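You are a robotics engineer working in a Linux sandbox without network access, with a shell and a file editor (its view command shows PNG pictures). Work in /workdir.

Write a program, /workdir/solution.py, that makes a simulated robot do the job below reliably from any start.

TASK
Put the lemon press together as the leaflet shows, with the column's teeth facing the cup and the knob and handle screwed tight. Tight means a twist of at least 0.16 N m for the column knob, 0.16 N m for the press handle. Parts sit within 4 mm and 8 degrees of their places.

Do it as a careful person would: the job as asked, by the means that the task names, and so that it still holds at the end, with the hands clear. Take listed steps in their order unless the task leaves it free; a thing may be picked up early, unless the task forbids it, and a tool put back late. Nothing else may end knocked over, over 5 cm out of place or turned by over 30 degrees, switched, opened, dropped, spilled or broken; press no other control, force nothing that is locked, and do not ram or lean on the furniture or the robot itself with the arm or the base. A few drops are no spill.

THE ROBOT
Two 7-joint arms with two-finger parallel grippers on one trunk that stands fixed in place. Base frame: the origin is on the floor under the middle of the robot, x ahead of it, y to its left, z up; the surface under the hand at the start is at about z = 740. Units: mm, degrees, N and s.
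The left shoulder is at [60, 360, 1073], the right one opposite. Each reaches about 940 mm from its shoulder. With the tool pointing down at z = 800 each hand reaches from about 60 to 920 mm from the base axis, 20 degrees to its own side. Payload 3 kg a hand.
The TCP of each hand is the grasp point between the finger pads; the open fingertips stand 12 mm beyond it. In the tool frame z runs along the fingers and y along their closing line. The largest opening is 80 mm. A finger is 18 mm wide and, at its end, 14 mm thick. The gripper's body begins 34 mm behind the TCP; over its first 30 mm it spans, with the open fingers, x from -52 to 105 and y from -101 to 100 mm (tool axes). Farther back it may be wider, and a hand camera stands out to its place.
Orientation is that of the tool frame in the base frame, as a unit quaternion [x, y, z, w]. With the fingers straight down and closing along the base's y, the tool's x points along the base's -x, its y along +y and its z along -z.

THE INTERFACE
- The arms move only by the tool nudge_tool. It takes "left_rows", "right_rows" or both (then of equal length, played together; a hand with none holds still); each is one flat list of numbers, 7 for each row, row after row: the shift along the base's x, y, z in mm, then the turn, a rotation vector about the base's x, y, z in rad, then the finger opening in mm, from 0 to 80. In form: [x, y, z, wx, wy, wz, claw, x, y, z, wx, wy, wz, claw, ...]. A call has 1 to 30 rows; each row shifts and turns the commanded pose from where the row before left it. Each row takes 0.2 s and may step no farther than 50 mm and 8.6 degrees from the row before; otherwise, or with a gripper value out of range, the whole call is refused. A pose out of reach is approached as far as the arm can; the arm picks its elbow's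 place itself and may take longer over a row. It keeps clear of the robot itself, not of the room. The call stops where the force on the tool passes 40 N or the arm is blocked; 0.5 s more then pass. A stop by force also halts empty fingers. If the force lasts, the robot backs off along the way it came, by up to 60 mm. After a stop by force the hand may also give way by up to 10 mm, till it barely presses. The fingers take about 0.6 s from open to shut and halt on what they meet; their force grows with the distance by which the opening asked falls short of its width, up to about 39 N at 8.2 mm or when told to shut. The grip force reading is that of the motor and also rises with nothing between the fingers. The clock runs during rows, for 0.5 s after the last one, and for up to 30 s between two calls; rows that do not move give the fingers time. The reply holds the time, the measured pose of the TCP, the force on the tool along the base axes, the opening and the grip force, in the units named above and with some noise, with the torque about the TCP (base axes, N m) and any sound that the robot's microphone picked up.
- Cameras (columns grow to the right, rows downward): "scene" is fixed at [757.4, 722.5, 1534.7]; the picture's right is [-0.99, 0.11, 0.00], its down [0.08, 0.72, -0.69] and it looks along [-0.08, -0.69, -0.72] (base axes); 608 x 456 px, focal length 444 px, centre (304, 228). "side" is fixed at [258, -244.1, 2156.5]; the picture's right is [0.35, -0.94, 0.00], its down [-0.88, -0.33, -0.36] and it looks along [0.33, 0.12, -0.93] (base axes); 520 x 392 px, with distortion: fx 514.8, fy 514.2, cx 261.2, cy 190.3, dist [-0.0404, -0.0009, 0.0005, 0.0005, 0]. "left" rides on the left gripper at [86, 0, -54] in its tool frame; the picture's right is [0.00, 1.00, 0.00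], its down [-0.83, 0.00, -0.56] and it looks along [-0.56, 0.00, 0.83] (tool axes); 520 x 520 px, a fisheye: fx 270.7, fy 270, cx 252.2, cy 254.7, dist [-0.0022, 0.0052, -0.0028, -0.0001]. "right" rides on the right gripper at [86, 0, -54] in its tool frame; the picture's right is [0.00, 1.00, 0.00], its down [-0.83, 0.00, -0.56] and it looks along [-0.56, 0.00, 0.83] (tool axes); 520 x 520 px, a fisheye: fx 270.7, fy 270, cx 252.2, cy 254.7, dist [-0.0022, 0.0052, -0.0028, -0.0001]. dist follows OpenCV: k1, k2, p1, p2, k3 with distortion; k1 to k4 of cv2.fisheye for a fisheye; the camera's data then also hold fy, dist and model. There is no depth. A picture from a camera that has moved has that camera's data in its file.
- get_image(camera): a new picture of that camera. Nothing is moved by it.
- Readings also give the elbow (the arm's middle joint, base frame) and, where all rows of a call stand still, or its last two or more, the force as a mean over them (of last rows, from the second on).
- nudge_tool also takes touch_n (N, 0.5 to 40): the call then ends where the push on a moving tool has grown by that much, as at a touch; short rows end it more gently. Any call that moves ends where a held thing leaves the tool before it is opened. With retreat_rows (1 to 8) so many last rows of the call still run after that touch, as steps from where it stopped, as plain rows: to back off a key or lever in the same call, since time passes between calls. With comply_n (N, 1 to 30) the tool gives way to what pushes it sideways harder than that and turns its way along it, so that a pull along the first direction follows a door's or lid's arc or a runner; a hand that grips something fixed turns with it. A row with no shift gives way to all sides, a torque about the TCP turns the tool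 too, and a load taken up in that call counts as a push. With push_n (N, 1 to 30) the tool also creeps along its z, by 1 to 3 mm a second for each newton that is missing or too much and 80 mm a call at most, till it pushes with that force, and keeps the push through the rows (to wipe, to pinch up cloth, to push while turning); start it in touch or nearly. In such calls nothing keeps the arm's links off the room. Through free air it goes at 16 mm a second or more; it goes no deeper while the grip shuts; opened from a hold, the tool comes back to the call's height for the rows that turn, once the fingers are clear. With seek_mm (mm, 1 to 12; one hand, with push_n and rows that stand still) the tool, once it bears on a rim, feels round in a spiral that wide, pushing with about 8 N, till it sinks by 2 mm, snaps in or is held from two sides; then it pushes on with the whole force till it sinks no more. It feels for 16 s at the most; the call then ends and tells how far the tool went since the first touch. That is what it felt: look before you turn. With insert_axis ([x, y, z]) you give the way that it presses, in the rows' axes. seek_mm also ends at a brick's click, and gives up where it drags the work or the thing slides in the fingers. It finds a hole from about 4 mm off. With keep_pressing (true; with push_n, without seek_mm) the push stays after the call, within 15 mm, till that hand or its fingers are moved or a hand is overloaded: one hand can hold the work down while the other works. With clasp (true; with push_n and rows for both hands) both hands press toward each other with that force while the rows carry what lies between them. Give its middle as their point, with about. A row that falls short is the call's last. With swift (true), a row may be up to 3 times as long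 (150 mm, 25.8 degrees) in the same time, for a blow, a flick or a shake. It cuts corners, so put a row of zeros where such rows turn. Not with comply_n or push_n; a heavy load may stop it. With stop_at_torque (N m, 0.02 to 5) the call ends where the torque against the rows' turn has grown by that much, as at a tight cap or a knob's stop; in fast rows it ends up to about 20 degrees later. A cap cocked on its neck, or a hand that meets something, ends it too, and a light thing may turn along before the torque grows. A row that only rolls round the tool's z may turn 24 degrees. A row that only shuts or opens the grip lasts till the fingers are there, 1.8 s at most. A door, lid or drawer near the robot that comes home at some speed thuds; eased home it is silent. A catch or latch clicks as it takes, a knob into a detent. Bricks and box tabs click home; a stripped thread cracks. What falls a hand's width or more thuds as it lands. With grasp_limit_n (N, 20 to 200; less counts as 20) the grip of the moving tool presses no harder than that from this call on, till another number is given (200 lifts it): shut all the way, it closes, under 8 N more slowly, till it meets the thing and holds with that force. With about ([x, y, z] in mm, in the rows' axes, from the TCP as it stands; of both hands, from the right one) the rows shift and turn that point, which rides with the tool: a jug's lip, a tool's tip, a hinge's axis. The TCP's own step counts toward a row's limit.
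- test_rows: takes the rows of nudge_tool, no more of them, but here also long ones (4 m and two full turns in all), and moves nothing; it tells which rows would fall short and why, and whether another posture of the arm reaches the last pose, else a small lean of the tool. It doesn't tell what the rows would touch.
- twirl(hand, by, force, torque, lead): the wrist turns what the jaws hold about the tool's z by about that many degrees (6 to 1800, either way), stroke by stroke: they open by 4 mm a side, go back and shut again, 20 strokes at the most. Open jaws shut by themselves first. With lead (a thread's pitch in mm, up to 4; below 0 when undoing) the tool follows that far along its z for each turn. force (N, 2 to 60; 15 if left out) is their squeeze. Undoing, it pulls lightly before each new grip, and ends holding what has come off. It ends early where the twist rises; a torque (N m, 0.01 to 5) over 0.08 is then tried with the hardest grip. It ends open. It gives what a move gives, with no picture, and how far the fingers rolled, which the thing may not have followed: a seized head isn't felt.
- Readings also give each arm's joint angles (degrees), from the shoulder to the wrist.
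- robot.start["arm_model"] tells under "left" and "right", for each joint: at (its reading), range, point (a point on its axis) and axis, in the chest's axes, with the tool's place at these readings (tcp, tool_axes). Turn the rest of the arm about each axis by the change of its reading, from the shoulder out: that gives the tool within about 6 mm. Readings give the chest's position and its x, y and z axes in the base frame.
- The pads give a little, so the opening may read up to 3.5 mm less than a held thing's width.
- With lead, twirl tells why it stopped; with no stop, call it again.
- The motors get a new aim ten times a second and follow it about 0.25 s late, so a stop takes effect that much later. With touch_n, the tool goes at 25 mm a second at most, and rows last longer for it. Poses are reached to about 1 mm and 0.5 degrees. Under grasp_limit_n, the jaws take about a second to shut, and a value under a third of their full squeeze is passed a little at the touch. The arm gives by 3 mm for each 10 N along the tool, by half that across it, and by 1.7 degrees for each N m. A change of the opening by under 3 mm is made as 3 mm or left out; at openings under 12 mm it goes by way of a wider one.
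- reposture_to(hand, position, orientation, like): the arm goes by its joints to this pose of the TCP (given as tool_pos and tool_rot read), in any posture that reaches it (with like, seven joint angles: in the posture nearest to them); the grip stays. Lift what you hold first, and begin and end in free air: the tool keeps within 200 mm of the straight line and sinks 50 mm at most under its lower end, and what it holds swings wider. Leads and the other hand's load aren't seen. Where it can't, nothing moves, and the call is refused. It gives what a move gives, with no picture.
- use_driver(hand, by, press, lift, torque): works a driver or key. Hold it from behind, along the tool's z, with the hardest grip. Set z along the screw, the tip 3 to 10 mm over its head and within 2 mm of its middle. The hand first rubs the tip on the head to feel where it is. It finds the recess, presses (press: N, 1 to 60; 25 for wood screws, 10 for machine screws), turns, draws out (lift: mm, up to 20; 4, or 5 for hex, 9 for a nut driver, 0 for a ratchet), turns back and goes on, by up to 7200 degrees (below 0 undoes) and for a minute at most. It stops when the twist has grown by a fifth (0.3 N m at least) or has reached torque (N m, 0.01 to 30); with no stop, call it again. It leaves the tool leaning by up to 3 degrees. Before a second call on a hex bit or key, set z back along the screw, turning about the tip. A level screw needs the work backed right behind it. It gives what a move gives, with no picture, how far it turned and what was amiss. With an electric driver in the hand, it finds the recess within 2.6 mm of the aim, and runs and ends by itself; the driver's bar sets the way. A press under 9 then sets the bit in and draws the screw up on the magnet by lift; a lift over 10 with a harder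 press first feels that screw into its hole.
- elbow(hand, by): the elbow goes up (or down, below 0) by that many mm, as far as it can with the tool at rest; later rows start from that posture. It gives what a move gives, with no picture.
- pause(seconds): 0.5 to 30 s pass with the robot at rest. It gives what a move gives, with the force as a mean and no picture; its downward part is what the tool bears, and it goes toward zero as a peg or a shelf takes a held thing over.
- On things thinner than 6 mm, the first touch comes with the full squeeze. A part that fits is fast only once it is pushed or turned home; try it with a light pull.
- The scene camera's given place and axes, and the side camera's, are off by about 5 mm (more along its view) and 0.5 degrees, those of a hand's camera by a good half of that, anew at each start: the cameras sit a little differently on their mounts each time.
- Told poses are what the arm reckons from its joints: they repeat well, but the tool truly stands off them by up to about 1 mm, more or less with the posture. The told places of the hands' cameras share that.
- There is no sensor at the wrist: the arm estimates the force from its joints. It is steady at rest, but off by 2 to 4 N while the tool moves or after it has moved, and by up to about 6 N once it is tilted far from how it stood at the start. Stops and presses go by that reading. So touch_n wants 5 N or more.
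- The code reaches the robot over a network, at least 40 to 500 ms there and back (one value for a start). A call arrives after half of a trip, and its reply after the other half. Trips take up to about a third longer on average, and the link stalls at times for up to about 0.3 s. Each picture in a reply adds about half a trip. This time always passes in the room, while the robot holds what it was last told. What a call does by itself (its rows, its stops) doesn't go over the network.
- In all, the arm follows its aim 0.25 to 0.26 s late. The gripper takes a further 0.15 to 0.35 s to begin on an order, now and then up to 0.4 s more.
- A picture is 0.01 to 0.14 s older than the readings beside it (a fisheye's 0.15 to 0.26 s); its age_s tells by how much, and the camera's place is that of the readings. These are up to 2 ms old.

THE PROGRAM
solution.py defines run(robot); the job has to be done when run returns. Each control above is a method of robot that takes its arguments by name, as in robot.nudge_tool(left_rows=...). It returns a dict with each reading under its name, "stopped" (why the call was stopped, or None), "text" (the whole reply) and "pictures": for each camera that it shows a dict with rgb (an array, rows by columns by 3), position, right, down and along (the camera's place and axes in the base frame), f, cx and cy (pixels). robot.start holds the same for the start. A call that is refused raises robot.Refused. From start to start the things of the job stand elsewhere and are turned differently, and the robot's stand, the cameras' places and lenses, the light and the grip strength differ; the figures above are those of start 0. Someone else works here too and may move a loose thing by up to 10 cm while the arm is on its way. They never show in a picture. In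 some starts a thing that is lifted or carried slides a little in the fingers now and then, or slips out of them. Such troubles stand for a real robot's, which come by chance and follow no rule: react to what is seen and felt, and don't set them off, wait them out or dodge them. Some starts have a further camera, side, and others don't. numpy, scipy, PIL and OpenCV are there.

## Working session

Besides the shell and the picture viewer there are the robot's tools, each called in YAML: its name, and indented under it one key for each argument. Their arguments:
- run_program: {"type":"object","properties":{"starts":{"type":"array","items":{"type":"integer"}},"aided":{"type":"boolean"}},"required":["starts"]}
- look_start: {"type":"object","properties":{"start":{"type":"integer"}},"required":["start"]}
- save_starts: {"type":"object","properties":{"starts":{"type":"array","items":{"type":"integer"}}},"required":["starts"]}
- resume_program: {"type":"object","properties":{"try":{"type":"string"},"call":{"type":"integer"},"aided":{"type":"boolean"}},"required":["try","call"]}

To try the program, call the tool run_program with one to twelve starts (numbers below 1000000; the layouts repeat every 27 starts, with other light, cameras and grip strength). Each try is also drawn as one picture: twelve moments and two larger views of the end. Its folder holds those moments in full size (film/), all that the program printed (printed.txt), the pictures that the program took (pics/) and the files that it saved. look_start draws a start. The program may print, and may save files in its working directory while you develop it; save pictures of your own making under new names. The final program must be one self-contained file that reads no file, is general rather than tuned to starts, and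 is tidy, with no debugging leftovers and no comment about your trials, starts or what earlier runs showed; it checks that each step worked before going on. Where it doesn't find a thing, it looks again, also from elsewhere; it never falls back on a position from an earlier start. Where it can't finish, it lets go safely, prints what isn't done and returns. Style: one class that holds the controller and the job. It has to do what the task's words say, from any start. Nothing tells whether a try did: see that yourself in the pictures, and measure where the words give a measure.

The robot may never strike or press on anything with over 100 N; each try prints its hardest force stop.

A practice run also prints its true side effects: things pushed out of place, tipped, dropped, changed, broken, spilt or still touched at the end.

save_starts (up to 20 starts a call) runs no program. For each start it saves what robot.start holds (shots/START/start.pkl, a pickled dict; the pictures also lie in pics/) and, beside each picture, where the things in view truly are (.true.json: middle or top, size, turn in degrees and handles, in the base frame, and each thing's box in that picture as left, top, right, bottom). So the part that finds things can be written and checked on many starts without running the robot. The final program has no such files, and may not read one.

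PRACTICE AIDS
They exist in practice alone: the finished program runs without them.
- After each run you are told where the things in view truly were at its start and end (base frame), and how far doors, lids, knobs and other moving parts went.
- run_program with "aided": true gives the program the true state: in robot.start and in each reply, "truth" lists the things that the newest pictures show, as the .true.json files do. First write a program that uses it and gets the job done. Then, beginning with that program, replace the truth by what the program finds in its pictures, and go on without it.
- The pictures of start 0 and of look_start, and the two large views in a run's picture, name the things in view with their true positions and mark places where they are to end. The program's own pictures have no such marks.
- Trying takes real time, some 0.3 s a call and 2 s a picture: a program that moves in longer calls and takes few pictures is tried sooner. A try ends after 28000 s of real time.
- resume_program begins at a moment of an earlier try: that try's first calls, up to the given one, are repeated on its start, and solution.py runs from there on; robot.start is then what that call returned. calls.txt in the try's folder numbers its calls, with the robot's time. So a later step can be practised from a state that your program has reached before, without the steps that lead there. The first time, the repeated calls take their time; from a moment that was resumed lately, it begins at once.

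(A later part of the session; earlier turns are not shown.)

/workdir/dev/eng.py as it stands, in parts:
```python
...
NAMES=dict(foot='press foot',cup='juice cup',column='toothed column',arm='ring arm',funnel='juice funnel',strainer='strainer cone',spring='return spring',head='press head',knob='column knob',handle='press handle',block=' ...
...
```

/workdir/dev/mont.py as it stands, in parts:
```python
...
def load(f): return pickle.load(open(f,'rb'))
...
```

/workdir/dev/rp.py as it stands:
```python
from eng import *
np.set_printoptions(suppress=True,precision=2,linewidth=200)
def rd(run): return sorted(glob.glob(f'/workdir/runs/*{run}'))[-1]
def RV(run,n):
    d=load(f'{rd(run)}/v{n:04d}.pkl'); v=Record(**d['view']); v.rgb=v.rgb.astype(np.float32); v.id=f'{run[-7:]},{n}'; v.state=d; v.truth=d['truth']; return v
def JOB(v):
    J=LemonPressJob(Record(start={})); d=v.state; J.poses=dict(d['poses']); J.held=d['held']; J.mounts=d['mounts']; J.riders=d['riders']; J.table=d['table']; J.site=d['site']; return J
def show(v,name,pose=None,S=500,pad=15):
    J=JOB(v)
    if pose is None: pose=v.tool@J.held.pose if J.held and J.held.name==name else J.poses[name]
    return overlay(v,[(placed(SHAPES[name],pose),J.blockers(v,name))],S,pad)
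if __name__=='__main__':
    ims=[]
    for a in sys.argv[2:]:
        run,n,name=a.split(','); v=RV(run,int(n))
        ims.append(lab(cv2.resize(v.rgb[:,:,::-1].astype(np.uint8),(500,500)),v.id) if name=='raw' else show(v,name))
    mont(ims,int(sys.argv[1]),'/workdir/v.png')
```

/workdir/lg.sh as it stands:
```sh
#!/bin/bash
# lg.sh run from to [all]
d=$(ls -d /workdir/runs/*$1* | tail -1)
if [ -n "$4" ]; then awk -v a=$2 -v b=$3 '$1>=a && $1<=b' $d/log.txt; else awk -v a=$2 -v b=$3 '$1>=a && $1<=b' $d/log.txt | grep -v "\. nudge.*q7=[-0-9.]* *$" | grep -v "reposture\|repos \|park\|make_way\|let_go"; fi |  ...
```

run_program:
  starts: [29,32,33,35,36,37,38,39,40,41,42,43]
  aided: true

```text
start 29: the program ran to its end; ended at 151 s after 76 calls; force stops 0; side effects: none; picture: runs/021_start29/film.png
truly, at the start (base frame, mm): press foot middle [696.0, 22.0, 776.0], turned 17.0 degrees; juice cup middle [720.0, 401.0, 766.0], turned 66.0 degrees; toothed column middle [782.0, 268.0, 847.0], turned 10.0 degrees; ring arm middle [631.0, 222.0, 753.0], turned 118.0 degrees; juice funnel middle [723.0, -384.0, 764.0], turned -80.0 degrees; strainer cone middle [773.0, -224.0, 758.0], turned -63.0 degrees; return spring middle [839.0, 93.0, 758.0], turned 30.0 degrees; press head middle [641.0, -209.0, 763.0], turned -97.0 degrees; column knob middle [652.0, -113.0, 750.0], turned -173.0 degrees; press handle middle [795.0, 194.0, 833.0], turned -80.0 degrees; drying block middle [788.0, 234.0, 764.0], turned -80.0 degrees; press leaflet middle [973.0, -350.0, 873.0], turned -88.0 degrees
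truly, at the end (base frame, mm): press foot middle [664.0, 67.0, 776.0], turned -19.0 degrees; juice cup middle [720.0, 401.0, 766.0], turned 66.0 degrees; toothed column middle [782.0, 268.0, 847.0], turned 10.0 degrees; ring arm middle [631.0, 222.0, 753.0], turned 118.0 degrees; juice funnel middle [723.0, -384.0, 764.0], turned -80.0 degrees; strainer cone middle [773.0, -224.0, 758.0], turned -63.0 degrees; return spring middle [935.0, 121.0, 758.0], turned 36.0 degrees; press head middle [641.0, -209.0, 763.0], turned -97.0 degrees; column knob middle [652.0, -113.0, 750.0], turned -173.0 degrees; press handle middle [795.0, 194.0, 833.0], turned -80.0 degrees
Stopped: the spring is out of reach. Not fitted: cup, column, arm, funnel, strainer, spring, head, knob, handle.
calls 76 wall 281s put:spring left c=False

start 32: the program ran to its end; ended at 998 s after 396 calls; force stops 0; side effects: none; picture: runs/021_start32/film.png
truly, at the start (base frame, mm): press foot middle [715.0, -33.0, 776.0], turned -93.0 degrees; juice cup middle [716.0, 322.0, 766.0], turned 99.0 degrees; toothed column middle [882.0, 268.0, 847.0], turned 5.0 degrees; ring arm middle [673.0, 141.0, 753.0], turned -19.0 degrees; juice funnel middle [646.0, -416.0, 764.0], turned 24.0 degrees; strainer cone middle [808.0, -194.0, 758.0], turned 78.0 degrees; return spring middle [642.0, 315.0, 758.0], turned -139.0 degrees; press head middle [681.0, -275.0, 763.0], turned 99.0 degrees; column knob middle [828.0, -305.0, 750.0], turned -112.0 degrees; press handle middle [889.0, 193.0, 833.0], turned -85.0 degrees; press leaflet middle [974.0, -253.0, 873.0], turned -90.0 degrees; drying block middle [886.0, 233.0, 764.0], turned -85.0 degrees
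truly, at the end (base frame, mm): press foot middle [652.0, -13.0, 776.0], turned 100.0 degrees; juice cup middle [677.0, -9.0, 778.0], turned 79.0 degrees; toothed column middle [608.0, -21.0, 853.0], turned 99.0 degrees; ring arm middle [657.0, -14.0, 848.0], turned 99.0 degrees; juice funnel middle [676.0, 1.0, 836.0], turned 99.0 degrees; strainer cone middle [679.0, -9.0, 867.0], turned -2.0 degrees; return spring middle [609.0, -21.0, 880.0], turned -173.0 degrees; press head middle [649.0, -5.0, 920.0], turned 99.0 degrees; column knob middle [608.0, -21.0, 952.0], turned -88.0 degrees; press handle middle [604.0, 21.0, 991.0], turned 158.0 degrees
calls 396 wall 719s

start 33: the program ran to its end; ended at 966 s after 524 calls; force stops 0; side effects: none; picture: runs/021_start33/film.png
truly, at the start (base frame, mm): press foot middle [702.0, -1.0, 776.0], turned -103.0 degrees; juice cup middle [616.0, 390.0, 766.0], turned -130.0 degrees; toothed column middle [882.0, 161.0, 847.0], turned 11.0 degrees; ring arm middle [695.0, 236.0, 753.0], turned -52.0 degrees; juice funnel middle [668.0, -392.0, 764.0], turned -58.0 degrees; strainer cone middle [767.0, -198.0, 758.0], turned -175.0 degrees; return spring middle [737.0, 383.0, 758.0], turned -85.0 degrees; press head middle [648.0, -174.0, 763.0], turned -89.0 degrees; column knob middle [814.0, -330.0, 750.0], turned 129.0 degrees; press handle middle [896.0, 87.0, 833.0], turned -79.0 degrees; drying block middle [889.0, 126.0, 764.0], turned -79.0 degrees
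truly, at the end (base frame, mm): press foot middle [683.0, 22.0, 776.0], turned -120.0 degrees; juice cup middle [662.0, 34.0, 778.0], turned -161.0 degrees; toothed column middle [722.0, -1.0, 853.0], turned -122.0 degrees; ring arm middle [680.0, 25.0, 848.0], turned -122.0 degrees; juice funnel middle [657.0, 27.0, 836.0], turned -121.0 degrees; strainer cone middle [660.0, 38.0, 874.0], turned -152.0 degrees; return spring middle [723.0, -1.0, 880.0], turned -110.0 degrees; press head middle [680.0, 14.0, 920.0], turned -122.0 degrees; column knob middle [722.0, 0.0, 952.0], turned 157.0 degrees; press handle middle [657.0, -171.0, 797.0], turned -90.0 degrees
Stopped: not found: handle. Not fitted: handle.
calls 524 wall 704s put:strainer righ=False | put:handle left c=False

start 35: the program ran to its end; ended at 779 s after 362 calls; force stops 0; side effects: none; picture: runs/021_start35/film.png
truly, at the start (base frame, mm): press foot middle [658.0, 16.0, 776.0], turned -144.0 degrees; juice cup middle [839.0, 419.0, 766.0], turned 62.0 degrees; toothed column middle [852.0, 272.0, 847.0], turned -20.0 degrees; ring arm middle [712.0, 236.0, 753.0], turned -3.0 degrees; juice funnel middle [679.0, -381.0, 764.0], turned 18.0 degrees; strainer cone middle [805.0, -176.0, 758.0], turned -150.0 degrees; return spring middle [822.0, 98.0, 758.0], turned 18.0 degrees; press head middle [648.0, -185.0, 763.0], turned -69.0 degrees; column knob middle [818.0, -377.0, 750.0], turned -87.0 degrees; press handle middle [827.0, 201.0, 833.0], turned -110.0 degrees
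truly, at the end (base frame, mm): press foot middle [658.0, 16.0, 776.0], turned -144.0 degrees; juice cup middle [644.0, 36.0, 778.0], turned 23.0 degrees; toothed column middle [684.0, -20.0, 853.0], turned -145.0 degrees; ring arm middle [657.0, 20.0, 848.0], turned -146.0 degrees; juice funnel middle [635.0, 30.0, 837.0], turned -146.0 degrees; strainer cone middle [643.0, 38.0, 868.0], turned -128.0 degrees; return spring middle [684.0, -21.0, 880.0], turned 11.0 degrees; press head middle [652.0, 9.0, 920.0], turned -145.0 degrees; column knob middle [684.0, -20.0, 952.0], turned -53.0 degrees; press handle middle [648.0, -42.0, 991.0], turned 93.0 degrees
calls 362 wall 645s

start 36: the program ran to its end; ended at 341 s after 212 calls; force stops 5, the hardest at 44 N; side effects: none; picture: runs/021_start36/film.png
truly, at the start (base frame, mm): press foot middle [866.0, 55.0, 776.0], turned 108.0 degrees; juice cup middle [635.0, -15.0, 766.0], turned -6.0 degrees; toothed column middle [805.0, 267.0, 847.0], turned -6.0 degrees; ring arm middle [645.0, 204.0, 753.0], turned 74.0 degrees; juice funnel middle [802.0, -331.0, 764.0], turned -146.0 degrees; strainer cone middle [759.0, -133.0, 758.0], turned 69.0 degrees; return spring middle [661.0, 338.0, 758.0], turned 136.0 degrees; press head middle [629.0, -351.0, 763.0], turned -22.0 degrees; column knob middle [653.0, -112.0, 750.0], turned 107.0 degrees; press handle middle [797.0, 193.0, 833.0], turned -96.0 degrees; drying block middle [801.0, 232.0, 764.0], turned -96.0 degrees
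truly, at the end (base frame, mm): press foot middle [658.0, 75.0, 776.0], turned -100.0 degrees; juice cup middle [634.0, 79.0, 778.0], turned -13.0 degrees; toothed column middle [805.0, 267.0, 847.0], turned -6.0 degrees; ring arm middle [645.0, 204.0, 753.0], turned 74.0 degrees; juice funnel middle [802.0, -331.0, 764.0], turned -146.0 degrees; strainer cone middle [759.0, -133.0, 758.0], turned 69.0 degrees; return spring middle [661.0, 338.0, 758.0], turned 136.0 degrees; press head middle [629.0, -351.0, 763.0], turned -22.0 degrees; column knob middle [653.0, -112.0, 750.0], turned 107.0 degrees; press handle middle [797.0, 193.0, 833.0], turned -96.0 degrees
Stopped: not found: cup. Not fitted: cup, column, arm, funnel, strainer, spring, head, knob, handle.
calls 212 wall 405s STOP@115:the force on the tool pass | STOP@122:the force on the tool pass | STOP@127:the force on the tool pass | STOP@133:the force on the tool pass | STOP@142:the force on the tool pass | put:cup left cost=False

start 37: the program ran to its end; ended at 889 s after 384 calls; force stops 0; side effects: none; picture: runs/021_start37/film.png
truly, at the start (base frame, mm): press foot middle [916.0, 148.0, 776.0], turned 109.0 degrees; juice cup middle [678.0, 440.0, 766.0], turned 104.0 degrees; toothed column middle [803.0, 381.0, 847.0], turned -2.0 degrees; ring arm middle [653.0, 226.0, 753.0], turned -172.0 degrees; juice funnel middle [728.0, -156.0, 764.0], turned -3.0 degrees; strainer cone middle [785.0, -28.0, 758.0], turned 1.0 degrees; return spring middle [693.0, -18.0, 758.0], turned -140.0 degrees; press head middle [597.0, -55.0, 763.0], turned -177.0 degrees; column knob middle [698.0, -305.0, 750.0], turned 73.0 degrees; press handle middle [800.0, 306.0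, 833.0], turned -92.0 degrees
truly, at the end (base frame, mm): press foot middle [661.0, 65.0, 776.0], turned -119.0 degrees; juice cup middle [639.0, 77.0, 778.0], turned 75.0 degrees; toothed column middle [700.0, 43.0, 853.0], turned -120.0 degrees; ring arm middle [658.0, 68.0, 848.0], turned -120.0 degrees; juice funnel middle [634.0, 67.0, 837.0], turned -118.0 degrees; strainer cone middle [638.0, 78.0, 868.0], turned -57.0 degrees; return spring middle [699.0, 44.0, 880.0], turned -162.0 degrees; press head middle [658.0, 57.0, 920.0], turned -121.0 degrees; column knob middle [700.0, 43.0, 952.0], turned 101.0 degrees; press handle middle [677.0, 8.0, 991.0], turned -120.0 degrees; drying block middle [802.0, 346.0, 764.0], turned -92.0 degrees
calls 384 wall 692s

start 38: the program ran to its end; ended at 442 s after 242 calls; force stops 1, the hardest at 40 N; side effects: none; picture: runs/021_start38/film.png
truly, at the start (base frame, mm): press foot middle [774.0, -19.0, 776.0], turned -93.0 degrees; juice cup middle [725.0, 501.0, 766.0], turned 86.0 degrees; toothed column middle [776.0, 352.0, 847.0], turned 20.0 degrees; ring arm middle [637.0, 292.0, 753.0], turned 156.0 degrees; juice funnel middle [667.0, -337.0, 764.0], turned 154.0 degrees; strainer cone middle [903.0, 132.0, 758.0], turned 2.0 degrees; return spring middle [616.0, -52.0, 758.0], turned 63.0 degrees; press head middle [704.0, -179.0, 763.0], turned -159.0 degrees; column knob middle [818.0, -307.0, 750.0], turned 71.0 degrees; press handle middle [801.0, 282.0, 833.0], turned -70.0 degrees
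truly, at the end (base frame, mm): press foot middle [709.0, 16.0, 776.0], turned -159.0 degrees; juice cup middle [840.0, 519.0, 768.0], turned 90.0 degrees; toothed column middle [776.0, 352.0, 847.0], turned 20.0 degrees; ring arm middle [637.0, 292.0, 753.0], turned 156.0 degrees; juice funnel middle [667.0, -337.0, 764.0], turned 154.0 degrees; strainer cone middle [706.0, 200.0, 758.0], turned 31.0 degrees; return spring middle [616.0, -52.0, 758.0], turned 63.0 degrees; press head middle [704.0, -179.0, 763.0], turned -159.0 degrees; column knob middle [818.0, -307.0, 750.0], turned 71.0 degrees; press handle middle [801.0, 282.0, 833.0], turned -70.0 degrees; drying block middle [788.0, 319.0, 764.0], turned -70.0 degrees
Stopped: a step did not work after several tries. Not fitted: cup, column, arm, funnel, strainer, spring, head, knob, handle.
calls 242 wall 424s STOP@42:the force on the tool pass | DROP cup at [724. 501. 887.] -> [840.0, 519.0, 768.0] tilt 89 | put:cup left cost=False | put:cup left cost=False | put:cup left cost=False | put:cup left cost=False | put:cup left cost=False | put:cup left cost=False

start 39: the program ran to its end; ended at 980 s after 412 calls; force stops 0; side effects: none; picture: runs/021_start39/film.png
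truly, at the start (base frame, mm): press foot middle [701.0, 13.0, 776.0], turned 88.0 degrees; juice cup middle [893.0, 206.0, 766.0], turned 26.0 degrees; toothed column middle [771.0, 294.0, 847.0], turned 7.0 degrees; ring arm middle [637.0, 270.0, 753.0], turned -153.0 degrees; juice funnel middle [660.0, -370.0, 764.0], turned -3.0 degrees; strainer cone middle [791.0, -374.0, 758.0], turned 13.0 degrees; return spring middle [871.0, -9.0, 758.0], turned 169.0 degrees; press head middle [699.0, -216.0, 763.0], turned 78.0 degrees; column knob middle [725.0, -110.0, 750.0], turned 113.0 degrees; press handle middle [780.0, 220.0, 833.0], turned -83.0 degrees; tap arm middle [630.0, 880.0, 750.0], turned -82.0 degrees; press leaflet middle [984.0, -280.0, 873.0], turned -90.0 degrees
truly, at the end (base frame, mm): press foot middle [679.0, 14.0, 776.0], turned 80.0 degrees; juice cup middle [703.0, 10.0, 778.0], turned 17.0 degrees; toothed column middle [635.0, 22.0, 853.0], turned 79.0 degrees; ring arm middle [683.0, 13.0, 848.0], turned 79.0 degrees; juice funnel middle [706.0, 19.0, 836.0], turned 80.0 degrees; strainer cone middle [705.0, 7.0, 867.0], turned 59.0 degrees; return spring middle [635.0, 23.0, 880.0], turned 129.0 degrees; press head middle [679.0, 23.0, 920.0], turned 79.0 degrees; column knob middle [635.0, 22.0, 952.0], turned 118.0 degrees; press handle middle [645.0, 63.0, 991.0], turned -101.0 degrees; drying block middle [776.0, 260.0, 764.0], turned -83.0 degrees
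calls 412 wall 682s

start 40: the program ran to its end; ended at 902 s after 473 calls; force stops 2, the hardest at 40 N; side effects: none; picture: runs/021_start40/film.png
truly, at the start (base frame, mm): press foot middle [704.0, 13.0, 776.0], turned 98.0 degrees; juice cup middle [915.0, 216.0, 766.0], turned 153.0 degrees; toothed column middle [789.0, 272.0, 847.0], turned -8.0 degrees; ring arm middle [649.0, 204.0, 753.0], turned -18.0 degrees; juice funnel middle [657.0, -393.0, 764.0], turned -101.0 degrees; strainer cone middle [783.0, -132.0, 758.0], turned 9.0 degrees; return spring middle [731.0, 373.0, 758.0], turned -38.0 degrees; press head middle [657.0, -215.0, 763.0], turned 176.0 degrees; column knob middle [793.0, -287.0, 750.0], turned -90.0 degrees; press handle middle [778.0, 198.0, 833.0], turned -98.0 degrees; press leaflet middle [970.0, -272.0, 873.0], turned -92.0 degrees; drying block middle [784.0, 237.0, 764.0], turned -98.0 degrees
truly, at the end (base frame, mm): press foot middle [670.0, 63.0, 776.0], turned -126.0 degrees; juice cup middle [650.0, 77.0, 778.0], turned 148.0 degrees; toothed column middle [706.0, 37.0, 853.0], turned -126.0 degrees; ring arm middle [666.0, 66.0, 848.0], turned -126.0 degrees; juice funnel middle [642.0, 68.0, 836.0], turned -127.0 degrees; strainer cone middle [649.0, 76.0, 873.0], turned 64.0 degrees; return spring middle [705.0, 37.0, 880.0], turned -80.0 degrees; press head middle [665.0, 54.0, 920.0], turned -126.0 degrees; column knob middle [705.0, 37.0, 952.0], turned -94.0 degrees; press handle middle [630.0, 351.0, 797.0], turned -90.0 degrees
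Stopped: not found: knob. Not fitted: knob, handle.
calls 473 wall 697s STOP@36:the force on the tool pass | STOP@42:the force on the tool pass | put:knob right co=False | put:knob left cos=False

start 41: the program ran to its end; ended at 805 s after 415 calls; force stops 0; side effects: none; picture: runs/021_start41/film.png
truly, at the start (base frame, mm): press foot middle [736.0, 68.0, 776.0], turned -90.0 degrees; juice cup middle [814.0, 487.0, 766.0], turned 170.0 degrees; toothed column middle [859.0, 368.0, 847.0], turned 35.0 degrees; ring arm middle [685.0, 313.0, 753.0], turned -82.0 degrees; juice funnel middle [688.0, -341.0, 764.0], turned -148.0 degrees; strainer cone middle [900.0, 184.0, 758.0], turned -177.0 degrees; return spring middle [755.0, 196.0, 758.0], turned 34.0 degrees; press head middle [693.0, -138.0, 763.0], turned 123.0 degrees; column knob middle [811.0, -267.0, 750.0], turned -94.0 degrees; press handle middle [903.0, 306.0, 833.0], turned -55.0 degrees; drying block middle [879.0, 339.0, 764.0], turned -55.0 degrees
truly, at the end (base frame, mm): press foot middle [647.0, 25.0, 776.0], turned -118.0 degrees; juice cup middle [626.0, 36.0, 778.0], turned 128.0 degrees; toothed column middle [686.0, 4.0, 853.0], turned -118.0 degrees; ring arm middle [643.0, 27.0, 848.0], turned -117.0 degrees; juice funnel middle [624.0, 25.0, 836.0], turned -96.0 degrees; strainer cone middle [619.0, 11.0, 878.0], turned 116.0 degrees; return spring middle [685.0, 5.0, 880.0], turned 20.0 degrees; press head middle [644.0, 16.0, 920.0], turned -118.0 degrees; column knob middle [686.0, 5.0, 952.0], turned -62.0 degrees; press handle middle [903.0, 306.0, 833.0], turned -55.0 degrees
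Stopped: not found: knob. Not fitted: knob, handle.
calls 415 wall 644s put:knob right co=False | DROP knob at [744. -14. 968.] -> [686.0, 5.0, 952.0] tilt 1 | put:knob left cos=False

start 42: the program ran to its end; ended at 842 s after 371 calls; force stops 0; side effects: none; picture: runs/021_start42/film.png
truly, at the start (base frame, mm): press foot middle [912.0, 135.0, 776.0], turned 94.0 degrees; juice cup middle [802.0, 472.0, 766.0], turned 58.0 degrees; toothed column middle [805.0, 365.0, 847.0], turned 0.0 degrees; ring arm middle [670.0, 281.0, 753.0], turned 101.0 degrees; juice funnel middle [641.0, -291.0, 764.0], turned 37.0 degrees; strainer cone middle [774.0, -235.0, 758.0], turned 13.0 degrees; return spring middle [652.0, 162.0, 758.0], turned -12.0 degrees; press head middle [716.0, -31.0, 763.0], turned -164.0 degrees; column knob middle [593.0, 116.0, 750.0], turned -21.0 degrees; press handle middle [805.0, 290.0, 833.0], turned -90.0 degrees; drying block middle [805.0, 330.0, 764.0], turned -90.0 degrees
truly, at the end (base frame, mm): press foot middle [675.0, -19.0, 776.0], turned 97.0 degrees; juice cup middle [700.0, -16.0, 778.0], turned 20.0 degrees; toothed column middle [631.0, -25.0, 853.0], turned 96.0 degrees; ring arm middle [680.0, -19.0, 848.0], turned 96.0 degrees; juice funnel middle [699.0, -6.0, 836.0], turned 96.0 degrees; strainer cone middle [702.0, -16.0, 867.0], turned 34.0 degrees; return spring middle [631.0, -24.0, 880.0], turned 175.0 degrees; press head middle [673.0, -10.0, 920.0], turned 96.0 degrees; column knob middle [631.0, -24.0, 952.0], turned -30.0 degrees; press handle middle [629.0, 17.0, 991.0], turned -114.0 degrees; drying block middle [805.0, 330.0, 764.0], turned -90.0 degrees
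calls 371 wall 650s

start 43: the program ran to its end; ended at 950 s after 431 calls; force stops 1, the hardest at 40 N; side effects: none; picture: runs/021_start43/film.png
truly, at the start (base frame, mm): press foot middle [733.0, -21.0, 776.0], turned -92.0 degrees; juice cup middle [827.0, 407.0, 766.0], turned 22.0 degrees; toothed column middle [909.0, 234.0, 847.0], turned -29.0 degrees; ring arm middle [710.0, 227.0, 753.0], turned 81.0 degrees; juice funnel middle [663.0, -433.0, 764.0], turned -25.0 degrees; strainer cone middle [796.0, -435.0, 758.0], turned 91.0 degrees; return spring middle [586.0, 338.0, 758.0], turned -70.0 degrees; press head middle [745.0, -246.0, 763.0], turned -17.0 degrees; column knob middle [661.0, -124.0, 750.0], turned -117.0 degrees; press handle middle [872.0, 168.0, 833.0], turned -119.0 degrees
truly, at the end (base frame, mm): press foot middle [634.0, 46.0, 776.0], turned 0.0 degrees; juice cup middle [635.0, 21.0, 778.0], turned 76.0 degrees; toothed column middle [634.0, 91.0, 853.0], turned -1.0 degrees; ring arm middle [634.0, 42.0, 848.0], turned -1.0 degrees; juice funnel middle [645.0, 20.0, 836.0], turned -1.0 degrees; strainer cone middle [633.0, 18.0, 867.0], turned 139.0 degrees; return spring middle [634.0, 91.0, 880.0], turned -81.0 degrees; press head middle [644.0, 48.0, 920.0], turned -1.0 degrees; column knob middle [635.0, 90.0, 952.0], turned -103.0 degrees; press handle middle [677.0, 88.0, 991.0], turned -136.0 degrees
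calls 431 wall 696s STOP@45:the force on the tool pass | put:cup left cost=False
```

```bash
cd /workdir && cat > at.sh <<'EOF'
#!/bin/bash
# at.sh run pattern before after [all] [nth]
d=$(ls -d /workdir/runs/*$1* | tail -1)
n=$(grep "$2" $d/log.txt | sed -n "${6:-1}p" | awk '{print $1}')
/workdir/lg.sh $1 $((n-$3)) $((n+$4)) $5 | grep -v "feasible\|> p\|> lower\|hindr\|2 0.30 0.01"
EOF
chmod +x at.sh; ./at.sh 021_start33 "put_down = False" 12 65; echo; ./at.sh 021_start33 "put_down = False" 12 3 "" 2
```

```text
 180 308.5 fit m0.59 s0.49 d[-1.2 -0.2 -0.5] r[-0.6 -0.2 -0.6]
 180 308.5 locate funnel [v178 v180] [1.50 1.50 2 2] 16 = True (663.8,35.7,810.7 y-120.7 t2.1) ERR(0.2,0.1,0.3 y-1) truetilt 2 z810.0
 182 312.9 < put_down = True 
 182 312.9 in_place funnel = True 
 182 312.9 < add_part = True 
 182 312.9 > add_part strainer
 186 321.4 fit m0.16 s0.87 d[ 1. -1. 0.] r[ 0. 0. -0.]
 186 321.4 locate strainer [v186] [4 0.30 0.30 3] 20 = False (766.9,-198.7,740.1 y-0.0 t0.0) ERR(-21.1,-53.7,0.1 y175) truetilt 0 z740.0
 186 321.4 < pick = False 
 188 328.4 < put_down = False 
 188 328.4 < add_part = False 
 188 328.4 > survey 
 206 350.5 fit m0.57 s0.67 d[ 2.7 -0.2 0.1] r[-0. 0. 0.]
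 206 350.5 fit m0.57 s0.40 d[0.6 0.3 0.1] r[ 0. -0. -0.3]
 206 350.5 fit m0.70 s0.95 d[ 0.3 0.7 -0. ] r[ 0. -0. -0.1]
 206 350.5 fit m0.67 s0.74 d[ 0.2 -0.1 0.1] r[-0. 0. 0.]
 206 350.5 fit m0.67 s0.87 d[ 0.3 0.2 -0. ] r[-0. -0. 0.]
 206 350.5 fit m0.89 s1.00 d[ 0.2 0. -0. ] r[-0. 0. -0.]
 206 350.5 search strainer arr [v190 v192 v194 v196 v200 v202 v204 v206] = None (788.0,-146.5,740.1 y-0.0 t0.0) ERR(0.1,-1.5,0.1 y175) truetilt 0 z740.0
 208 359.6 < survey = None cpu5
 208 359.6 > add_part strainer
 212 365.0 fit m0.57 s0.84 d[0.8 0.7 0.2] r[-0.1 -0.1 0. ]
 212 365.0 locate strainer [v212] [4 0.30 0.30 3] 20 = True (788.8,-145.7,740.3 y-0.0 t0.1) ERR(0.8,-0.7,0.2 y175) truetilt 0 z740.0
 217 372.8 . nudge r (788.7,-145.9,764.3 y-30.1 t12.3) g57.5/0 F[0.5, 0.6, -0.6] T[0.09, 0.17, 0.23] q7=56.1 {'touch_n': 8} 
 220 376.5 fit m0.60 s0.67 d[-0.2 -0. -1.1] r[ 0.3 0.3 -0.2]
 220 376.5 fit m0.59 s0.68 d[ 0.2 0.1 -2.1] r[ 0.2 -0.8 -0. ]
 220 376.5 locate_held [v220] = True inhand [ 4.6 -0.1 22. ] world(788.5,-146.1,763.3 y0.1 t0.4) ERR(0.6,-0.0,1.0 y175) truetilt 0 z762.0
 220 376.5 < pick = True 
 228 388.8 fit m0.64 s0.68 d[ 0.6 0. -1.1] r[-0.3 -0.3 0. ]
 228 388.8 fit m0.64 s0.68 d[ 0.6 0. -1.2] r[-0.4 -0.4 -0.2]
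 228 388.8 locate_held [v223 v225 v228] = True inhand [ 5.1 -0. 20.9] world(661.5,36.3,877.0 y28.8 t2.0) ERR(-0.1,0.4,1.7 y175) truetilt 2 z874.0
 228 388.8 fit m0.64 s0.62 d[0.1 0.3 1.2] r[1.2 0.4 1.3]
 228 388.8 locate funnel [v223 v225 v228] [1.50 0.80 0.70 1.20] = True (664.0,35.1,812.0 y-119.7 t3.3) ERR(0.1,-0.5,1.3 y0) truetilt 2 z810.0
 230 393.0 . nudge r (661.7,36.4,872.0 y-0.1 t15.0) g36.4/27 F[-0.7, -1.2, 5.4] T[-0.13, -0.16, 0.21] q7=48.2 {'touch_n': 7} 
 230 393.0 < lower = True 
 237 401.6 fit m0.54 s0.54 d[-0.3 0.2 0.4] r[-0.4 -0.7 -0. ]
 237 401.6 locate strainer [v235 v237] [1.50 1.50 2 2] 16 = True (662.2,35.7,850.3 y-119.7 t2.8) ERR(-0.5,0.1,1.6 y25) truetilt 2 z847.0
 239 406.2 < put_down = True 
 239 406.2 in_place strainer = True 
 239 406.2 < add_part = True 
 239 406.2 > add_part spring
 243 411.3 fit m0.69 s0.85 d[-0.3 0. 0.1] r[-0. -0.2 -0. ]
 243 411.3 locate spring [v243] [4 0.30 0.30 3] 20 = True (738.5,382.8,740.1 y-0.0 t0.2) ERR(1.4,-0.2,1.5 y85) truetilt 0 z740.0
 245 415.7 . nudge l (737.8,382.7,772.5 y14.9 t0.2) g57.0/0 F[-1.3, 0.0, 0.2] T[-0.09, -0.04, -0.02] q7=11.8 {'touch_n': 8} 
 252 424.1 fit m0.68 s0.70 d[-1. 0.1 -0.2] r[ 0.1 0.7 -0. ]
 252 424.1 fit m0.69 s0.70 d[-1.2 0.2 -0.1] r[ 0.2 0.8 -0. ]
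 252 424.1 locate_held [v252] = True inhand [-0.4 0.1 33.3] world(738.7,383.1,762.0 y0.0 t0.6) ERR(1.9,0.1,1.4 y85) truetilt 0 z762.0
 252 424.1 < pick = True 

 452 862.0 . nudge l (656.8,-172.7,996.1 y-29.8 t35.5) g25.1/27 F[0.0, 1.4, 1.8] T[-0.15, 0.19, 0.04] q7=27.1 {'touch_n': 7} 
 453 863.0 . nudge l (656.8,-172.7,996.1 y-29.8 t35.5) g25.1/26 F[0.0, 1.4, 1.7] T[-0.14, 0.18, 0.04] q7=27.1 {'touch_n': 7} 
 454 863.9 . nudge l (656.8,-172.7,996.1 y-29.8 t35.5) g25.1/27 F[0.0, 1.4, 1.8] T[-0.15, 0.19, 0.04] q7=27.1 {'touch_n': 7} 
 455 864.9 . nudge l (656.8,-172.7,996.1 y-29.8 t35.5) g25.1/27 F[0.0, 1.4, 1.8] T[-0.14, 0.19, 0.04] q7=27.1 {'touch_n': 7} 
 456 865.8 < lower = False 
 457 867.0 . nudge l (656.8,-172.8,996.2 y-29.8 t35.6) g34.2/0 F[-0.1, 1.4, 2.7] T[-0.16, 0.19, 0.03] q7=27.1 heard: thud
 462 871.7 fit m0.25 s0.87 d[-0.8 0.5 0.2] r[-2.4 -2.5 -0. ]
 462 871.7 locate handle [v460 v462] [1.50 1.50 2 2] 16 = False (656.7,-172.4,896.4 y-89.5 t0.4) ERR(0.1,-1.6,156.3 y1) truetilt 0 z740.0
 464 875.7 < put_down = False 
 464 875.7 < set_aside = False cpu4
 464 875.7 < add_part = False cpu4
 464 875.7 > survey 
```

```bash
cd /workdir && cat > dev/tr.py <<'EOF'
# truth trace of one part through the logged views
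from rp import *
run,name=sys.argv[1:3]; last=None
for f in sorted(glob.glob(rd(run)+'/v0*.pkl')):
    t=load(f)['truth'].get(NAMES[name]); k=t and (t['centre'],t['yaw'],t['tilt'],t['foot_top_z'])
    if k!=last: print(f[-8:-4],*(k or ())); last=k
EOF
python3 dev/tr.py 021_start33 strainer | tail -8; python3 dev/tr.py 021_start40 strainer | tail -8;  python3 dev/tr.py 021_start41 strainer | tail -8; awk '$1>=392 && $1<=408' runs/021_start33/log.txt | grep -v "fit\|feasible" | sed 's/  */ /g' | cut -c1-200
```

```text
0220 [788.0, -146.0, 780.0] -175.0 0 [762.0, 798.0]
0223 [659.0, -13.0, 986.0] -146.0 2 [966.0, 1006.0]
0225 [662.0, 86.0, 986.0] -146.0 2 [965.0, 1006.0]
0228 [661.0, 36.0, 893.0] -146.0 2 [874.0, 913.0]
0235 [662.0, 36.0, 867.0] -145.0 2 [847.0, 887.0]
0268 [659.0, 36.0, 874.0] -150.0 35 [829.0, 918.0]
0302 [659.0, 37.0, 874.0] -151.0 34 [830.0, 918.0]
0352 [660.0, 38.0, 874.0] -152.0 35 [830.0, 918.0]
0257 [630.0, 36.0, 892.0] 30.0 2 [872.0, 912.0]
0266 [631.0, 36.0, 867.0] 30.0 2 [847.0, 887.0]
0383 [633.0, 37.0, 874.0] 97.0 38 [831.0, 917.0]
0397 [633.0, 37.0, 896.0] 98.0 38 [852.0, 939.0]
0400 [599.0, 50.0, 899.0] 98.0 45 [852.0, 945.0]
0402 [675.0, 57.0, 912.0] 76.0 27 [876.0, 949.0]
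0405 [647.0, 69.0, 899.0] 73.0 38 [858.0, 940.0]
0409 [649.0, 76.0, 873.0] 64.0 31 [831.0, 916.0]
0188 [630.0, 82.0, 951.0] -177.0 2 [932.0, 971.0]
0191 [655.0, -15.0, 984.0] -177.0 2 [964.0, 1004.0]
0194 [642.0, 33.0, 893.0] -177.0 2 [873.0, 913.0]
0203 [642.0, 33.0, 867.0] -178.0 2 [847.0, 887.0]
0321 [641.0, 33.0, 867.0] 158.0 2 [848.0, 886.0]
0339 [641.0, 33.0, 888.0] 159.0 2 [869.0, 908.0]
0342 [608.0, 43.0, 893.0] 160.0 9 [869.0, 917.0]
0347 [619.0, 11.0, 878.0] 116.0 2 [858.0, 898.0]
 392 806.5 . nudge l (656.8,-172.7,996.1 y-29.8 t35.5) g25.1/27 F[0.0, 1.4, 1.7] T[-0.16, 0.17, 0.05] E[189, 1279] Q[43, 36, -2, 90, -17, 19] q7=27.1 
 393 807.5 . nudge l (656.8,-172.7,996.1 y-29.8 t35.5) g25.1/26 F[-0.1, 1.4, 1.8] T[-0.15, 0.17, 0.06] E[189, 1279] Q[43, 36, -2, 90, -17, 19] q7=27.1 
 394 808.4 . nudge l (656.8,-172.7,996.1 y-29.8 t35.5) g25.1/27 F[0.0, 1.4, 1.8] T[-0.15, 0.17, 0.05] E[189, 1279] Q[43, 36, -2, 90, -17, 19] q7=27.1 {'touch_n': 7} 
 395 809.4 . nudge l (656.8,-172.7,996.1 y-29.8 t35.5) g25.1/27 F[0.0, 1.4, 1.8] T[-0.15, 0.18, 0.05] E[189, 1279] Q[43, 36, -2, 90, -17, 19] q7=27.1 {'touch_n': 7} 
 396 810.3 . nudge l (656.8,-172.7,996.1 y-29.8 t35.5) g25.1/27 F[-0.1, 1.4, 1.7] T[-0.15, 0.17, 0.05] E[189, 1279] Q[43, 36, -2, 90, -17, 19] q7=27.1 {'touch_n': 7} 
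 397 811.3 . nudge l (656.8,-172.7,996.1 y-29.8 t35.5) g25.1/27 F[0.0, 1.3, 1.7] T[-0.14, 0.17, 0.06] E[189, 1279] Q[43, 36, -2, 90, -17, 19] q7=27.1 {'touch_n': 7} 
 398 812.2 . nudge l (656.8,-172.7,996.1 y-29.8 t35.5) g25.1/27 F[-0.1, 1.3, 1.7] T[-0.15, 0.17, 0.06] E[189, 1279] Q[43, 36, -2, 90, -17, 19] q7=27.1 {'touch_n': 7} 
 399 813.2 . nudge l (656.8,-172.7,996.1 y-29.8 t35.5) g25.1/27 F[0.0, 1.3, 1.7] T[-0.14, 0.18, 0.05] E[189, 1279] Q[43, 36, -2, 90, -17, 19] q7=27.1 {'touch_n': 7} 
 400 814.1 . nudge l (656.8,-172.7,996.1 y-29.8 t35.5) g25.1/27 F[0.0, 1.3, 1.7] T[-0.15, 0.17, 0.05] E[189, 1279] Q[43, 36, -2, 90, -17, 19] q7=27.1 
 401 815.1 . nudge l (656.8,-172.7,996.1 y-29.8 t35.5) g25.1/27 F[0.0, 1.3, 1.8] T[-0.15, 0.18, 0.05] E[189, 1279] Q[43, 36, -2, 90, -17, 19] q7=27.1 
 402 816.1 . nudge l (656.8,-172.7,996.1 y-29.8 t35.5) g25.1/27 F[0.0, 1.3, 1.8] T[-0.16, 0.18, 0.05] E[189, 1279] Q[43, 36, -2, 90, -17, 19] q7=27.1 
 403 816.1 locate_held [v403] = True inhand [58.1 -0.1 81. ] world(656.7,-172.4,896.4 y-89.6 t0.4) ERR(0.1,-1.6,0.3 y0) truetilt 1 z896.0
 404 817.5 . nudge l (656.8,-172.7,996.1 y-29.8 t35.5) g25.1/27 F[0.0, 1.3, 1.8] T[-0.15, 0.18, 0.05] E[189, 1279] Q[43, 36, -2, 90, -17, 19] q7=27.1 
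 405 818.5 . nudge l (656.8,-172.7,996.1 y-29.8 t35.5) g25.1/28 F[0.0, 1.3, 1.7] T[-0.15, 0.17, 0.05] E[189, 1279] Q[43, 36, -2, 90, -17, 19] q7=27.1 
 406 819.4 . nudge l (656.8,-172.7,996.1 y-29.8 t35.5) g25.1/27 F[0.0, 1.3, 1.8] T[-0.14, 0.18, 0.04] E[189, 1279] Q[43, 36, -2, 90, -17, 19] q7=27.1 
 407 820.4 . nudge l (656.8,-172.7,996.1 y-29.8 t35.5) g25.1/27 F[0.0, 1.3, 1.8] T[-0.15, 0.18, 0.05] E[189, 1279] Q[43, 36, -2, 90, -17, 19] q7=27.1 
 408 821.3 . nudge l (656.8,-172.7,996.1 y-29.8 t35.5) g25.1/27 F[0.0, 1.3, 1.8] T[-0.14, 0.18, 0.05] E[189, 1279] Q[43, 36, -2, 90, -17, 19] q7=27.1 {'touch_n': 7} 
```

```bash
cd /workdir && ./lg.sh 021_start33 254 268 all | grep -v "fit" | cut -c1-150; echo; ./at.sh 021_start40 "put_down = False" 32 0 | cut -c1-170; echo; ./at.sh 021_start41 "put_down = False" 32 0 | cut -c1-170
```

```text
 254 432.1 . nudge l (709.5,-50.5,1001.0 y-15.6 t0.8) g34.9/27 F[0.5, 2.3, -0.6] T[-0.31, 0.04, -0.07] q7=19.6 
 256 434.4 . nudge l (735.4,45.8,1000.8 y-15.6 t0.3) g34.9/26 F[-1.3, -0.9, -0.5] T[0.01, -0.13, 0.05] q7=12.2 
 258 436.0 . nudge l (735.7,45.7,1003.8 y-15.6 t0.3) g34.9/26 F[0.0, -0.2, -2.4] T[0.01, 0.1, 0.04] q7=12.2 
 259 437.6 . nudge l (722.1,-2.7,1003.8 y-15.6 t0.3) g34.9/27 F[-0.4, 1.7, -1.2] T[-0.22, 0.04, 0.04] q7=16.0 
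 260 437.6 locate_held [v255 v257 v260] = True inhand [-0.4 -0.3 33.3] world(722.6,-3.1,970.5 y-30.7 t0.3) ERR(1.6,-2.2,2.0 y85) truetilt 0 z970.0
 260 437.6 locate column [v255 v257 v260] [1.50 0.80 0.70 1.20] = True (721.9,-2.2,752.4 y-120.6 t0.4) ERR(0.6,-1.6,0.3 y-1) truetilt 1 z752.0
 261 439.4 . nudge l (720.8,0.0,994.5 y-15.6 t0.3) g34.9/27 F[0.1, -0.1, -0.5] T[-0.11, 0.05, 0.02] q7=16.0 
 262 440.6 . nudge l (720.5,-0.5,994.9 y-15.6 t0.9) g34.9/27 F[-0.3, 0.4, -0.7] T[-0.14, 0.05, -0.05] q7=15.8 
 263 445.4 . nudge l (720.5,-0.7,923.0 y-15.6 t1.4) g34.9/27 F[3.0, -2.1, 0.9] T[0.09, 0.06, 0.06] q7=16.1 {'touch_n': 7} 
 263 445.4 < lower = True 
 263 445.4 > let_go left
 264 446.5 . nudge l (720.5,-0.6,922.0 y-15.6 t0.8) g44.0/0 F[0.7, -0.3, 0.3] T[0.01, 0.27, -0.02] q7=16.1 
 265 448.4 . nudge l (720.6,-0.5,967.2 y-15.6 t0.8) g44.0/0 F[-1.9, 0.2, -1.0] T[-0.06, -0.1, -0.03] q7=15.9 
 265 448.4 < let_go = None 
 266 449.6 . nudge l (720.5,-0.4,981.1 y-15.6 t0.8) g44.0/0 F[-1.5, 0.3, -0.2] T[-0.16, -0.11, 0.0] q7=15.8 
 267 451.0 . nudge l (706.7,-48.6,980.2 y-15.6 t0.8) g44.0/0 F[-1.3, 0.5, 0.1] T[-0.06, -0.05, 0.08] q7=19.5 

 355 709.2 . twirl r (699.9,22.2,960.5 y51.1 t2.2) g44.9/0 F[0.0, 0.9, -2.0] T[-0.17, 0.0, 0.0] q7=-15.2 {'by': 900, 'force': 20, 'torque': 0.22, 'lead': 1.25} STOP the t
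 358 718.2 . pause r (699.6,22.2,960.5 y11.3 t1.8) g29.0/37 F[0.7, 0.9, -1.3] T[0.01, 0.13, 0.2] q7=22.1 {'seconds': 1.5} 
 358 718.2 twist right = -0.20 
 360 721.4 . pause r (699.6,22.3,960.5 y10.9 t2.1) g39.0/0 F[1.6, 1.6, -2.7] T[-0.34, 0.13, 0.1] q7=22.7 {'seconds': 1.5} 
 360 721.4 twist right = -0.10 
 364 731.9 . pause r (700.6,22.3,960.9 y11.5 t2.1) g28.9/37 F[-0.8, 0.4, -0.4] T[0.12, -0.13, 0.23] q7=22.0 {'seconds': 1.5} 
 364 731.9 twist right = -0.23 
 366 735.4 . pause r (700.1,21.8,960.8 y11.0 t2.3) g38.9/0 F[-0.8, 1.8, -0.6] T[-0.11, -0.17, 0.08] q7=22.7 {'seconds': 1.5} 
 366 735.4 twist right = -0.07 
 370 745.9 . pause r (700.5,22.3,961.1 y11.6 t2.3) g28.9/37 F[0.7, 0.9, 0.9] T[-0.02, 0.08, 0.26] q7=22.1 {'seconds': 1.5} 
 370 745.9 twist right = -0.26 
 372 749.1 . pause r (699.9,22.1,960.9 y11.1 t2.3) g38.9/0 F[-1.5, 0.1, 1.3] T[-0.12, -0.14, 0.17] q7=22.5 {'seconds': 1.5} 
 372 749.1 twist right = -0.16 
 376 759.6 . pause r (700.0,22.4,960.4 y11.6 t2.2) g29.0/37 F[0.6, -0.3, -1.8] T[0.3, 0.22, 0.08] q7=22.0 {'seconds': 1.5} 
 376 759.6 twist right = -0.09 
 378 763.0 . pause r (700.1,22.4,960.4 y11.5 t2.7) g39.0/0 F[0.7, 0.4, -1.7] T[0.01, 0.06, -0.06] q7=22.2 {'seconds': 1.5} 
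 378 763.0 twist right = 0.06 
 379 765.1 < screw_down = False 
 385 771.3 fit m0.79 s1.00 d[ 0.7 -1.3 -2.9] r[ 0.4 -1.1 -0. ]
 385 771.3 locate knob [v383 v385] [1.50 1.50 2 2] 16 = True (700.5,22.0,942.5 y80.7 t2.2) ERR(-0.3,-0.7,-0.1 y152) truetilt 0 z942.0
 387 775.6 < put_down = False 
 387 775.6 < add_part = False 
 387 775.6 > add_part knob

 295 620.4 . pause r (700.8,-3.1,959.2 y59.1 t1.5) g29.0/25 F[1.9, -1.4, 0.9] T[0.32, 0.11, 0.07] q7=-24.3 {'seconds': 1.5} 
 295 620.4 twist right = -0.06 
 297 623.6 . pause r (700.7,-3.2,959.2 y59.1 t2.1) g39.1/0 F[2.4, -1.1, 0.3] T[0.27, 0.15, -0.01] q7=-24.1 {'seconds': 1.5} 
 297 623.6 twist right = 0.02 
 301 634.0 . pause r (701.0,-2.5,959.4 y59.3 t1.8) g29.0/25 F[1.4, -0.6, 0.2] T[0.32, 0.18, 0.06] q7=-24.3 {'seconds': 1.5} 
 301 634.0 twist right = -0.05 
 303 637.4 . pause r (701.0,-2.5,959.3 y58.8 t1.8) g39.1/0 F[1.2, -0.4, 0.3] T[0.33, 0.17, -0.05] q7=-23.9 {'seconds': 1.5} 
 303 637.4 twist right = 0.06 
 307 647.6 . pause r (700.4,-2.4,959.6 y58.8 t2.2) g29.0/25 F[1.8, -0.5, -0.4] T[0.17, 0.04, 0.05] q7=-23.7 {'seconds': 1.5} 
 307 647.6 twist right = -0.04 
 309 651.0 . pause r (700.4,-2.4,959.5 y58.8 t2.2) g39.1/0 F[1.4, -0.6, -0.6] T[0.19, 0.0, -0.05] q7=-23.7 {'seconds': 1.5} 
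 309 651.0 twist right = 0.06 
 313 661.5 . pause r (700.1,-2.1,959.2 y59.1 t2.6) g29.0/24 F[-0.4, 0.5, -0.3] T[0.17, -0.14, 0.18] q7=-23.8 {'seconds': 1.5} 
 313 661.5 twist right = -0.17 
 315 664.8 . pause r (700.1,-2.0,959.2 y59.1 t2.6) g39.1/0 F[-0.8, 0.3, -0.7] T[0.15, -0.25, 0.04] q7=-23.8 {'seconds': 1.5} 
 315 664.8 twist right = -0.03 
 316 666.8 < screw_down = False 
 323 674.0 fit m0.83 s1.00 d[-0.7 -0.2 -1.5] r[ 1.2 -0.5 -0. ]
 323 674.0 locate knob [v321 v323] [1.50 1.50 2 2] 16 = True (700.7,-2.1,943.0 y98.4 t1.9) ERR(-0.5,0.1,0.5 y162) truetilt 1 z942.0
 325 677.9 < put_down = False 
 325 677.9 < add_part = False 
 325 677.9 > add_part knob
```

```bash
cd /workdir && python3 dev/rp.py 3 021_start33,237,raw 021_start33,256,raw 021_start33,260,raw 021_start33,268,raw 021_start40,383,raw 021_start41,321,raw || ls runs/021_start33/v02[3-7]* runs/021_start40/v03[4-9]*
```

```text
runs/021_start33/v0235.pkl
runs/021_start33/v0237.pkl
runs/021_start33/v0243.pkl
runs/021_start33/v0252.pkl
runs/021_start33/v0255.pkl
runs/021_start33/v0257.pkl
runs/021_start33/v0260.pkl
runs/021_start33/v0268.pkl
runs/021_start33/v0270.pkl
runs/021_start33/v0276.pkl
runs/021_start40/v0342.pkl
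runs/021_start40/v0345.pkl
runs/021_start40/v0348.pkl
runs/021_start40/v0350.pkl
runs/021_start40/v0383.pkl
runs/021_start40/v0385.pkl
runs/021_start40/v0391.pkl
runs/021_start40/v0397.pklTraceback (most recent call last):
  File "/workdir/dev/rp.py", line 15, in <module>
    run,n,name=a.split(','); v=RV(run,int(n))
                               ~~^^^^^^^^^^^^
  File "/workdir/dev/rp.py", line 5, in RV
    d=load(f'{rd(run)}/v{n:04d}.pkl'); v=Record(**d['view']); v.rgb=v.rgb.astype(np.float32); v.id=f'{run[-7:]},{n}'; v.state=d; v.truth=d['truth']; return v
  File "/workdir/dev/mont.py", line 2, in load
    def load(f): return pickle.load(open(f,'rb'))
                                    ~~~~^^^^^^^^
FileNotFoundError: [Errno 2] No such file or directory: '/workdir/runs/021_start33/v0256.pkl'
```

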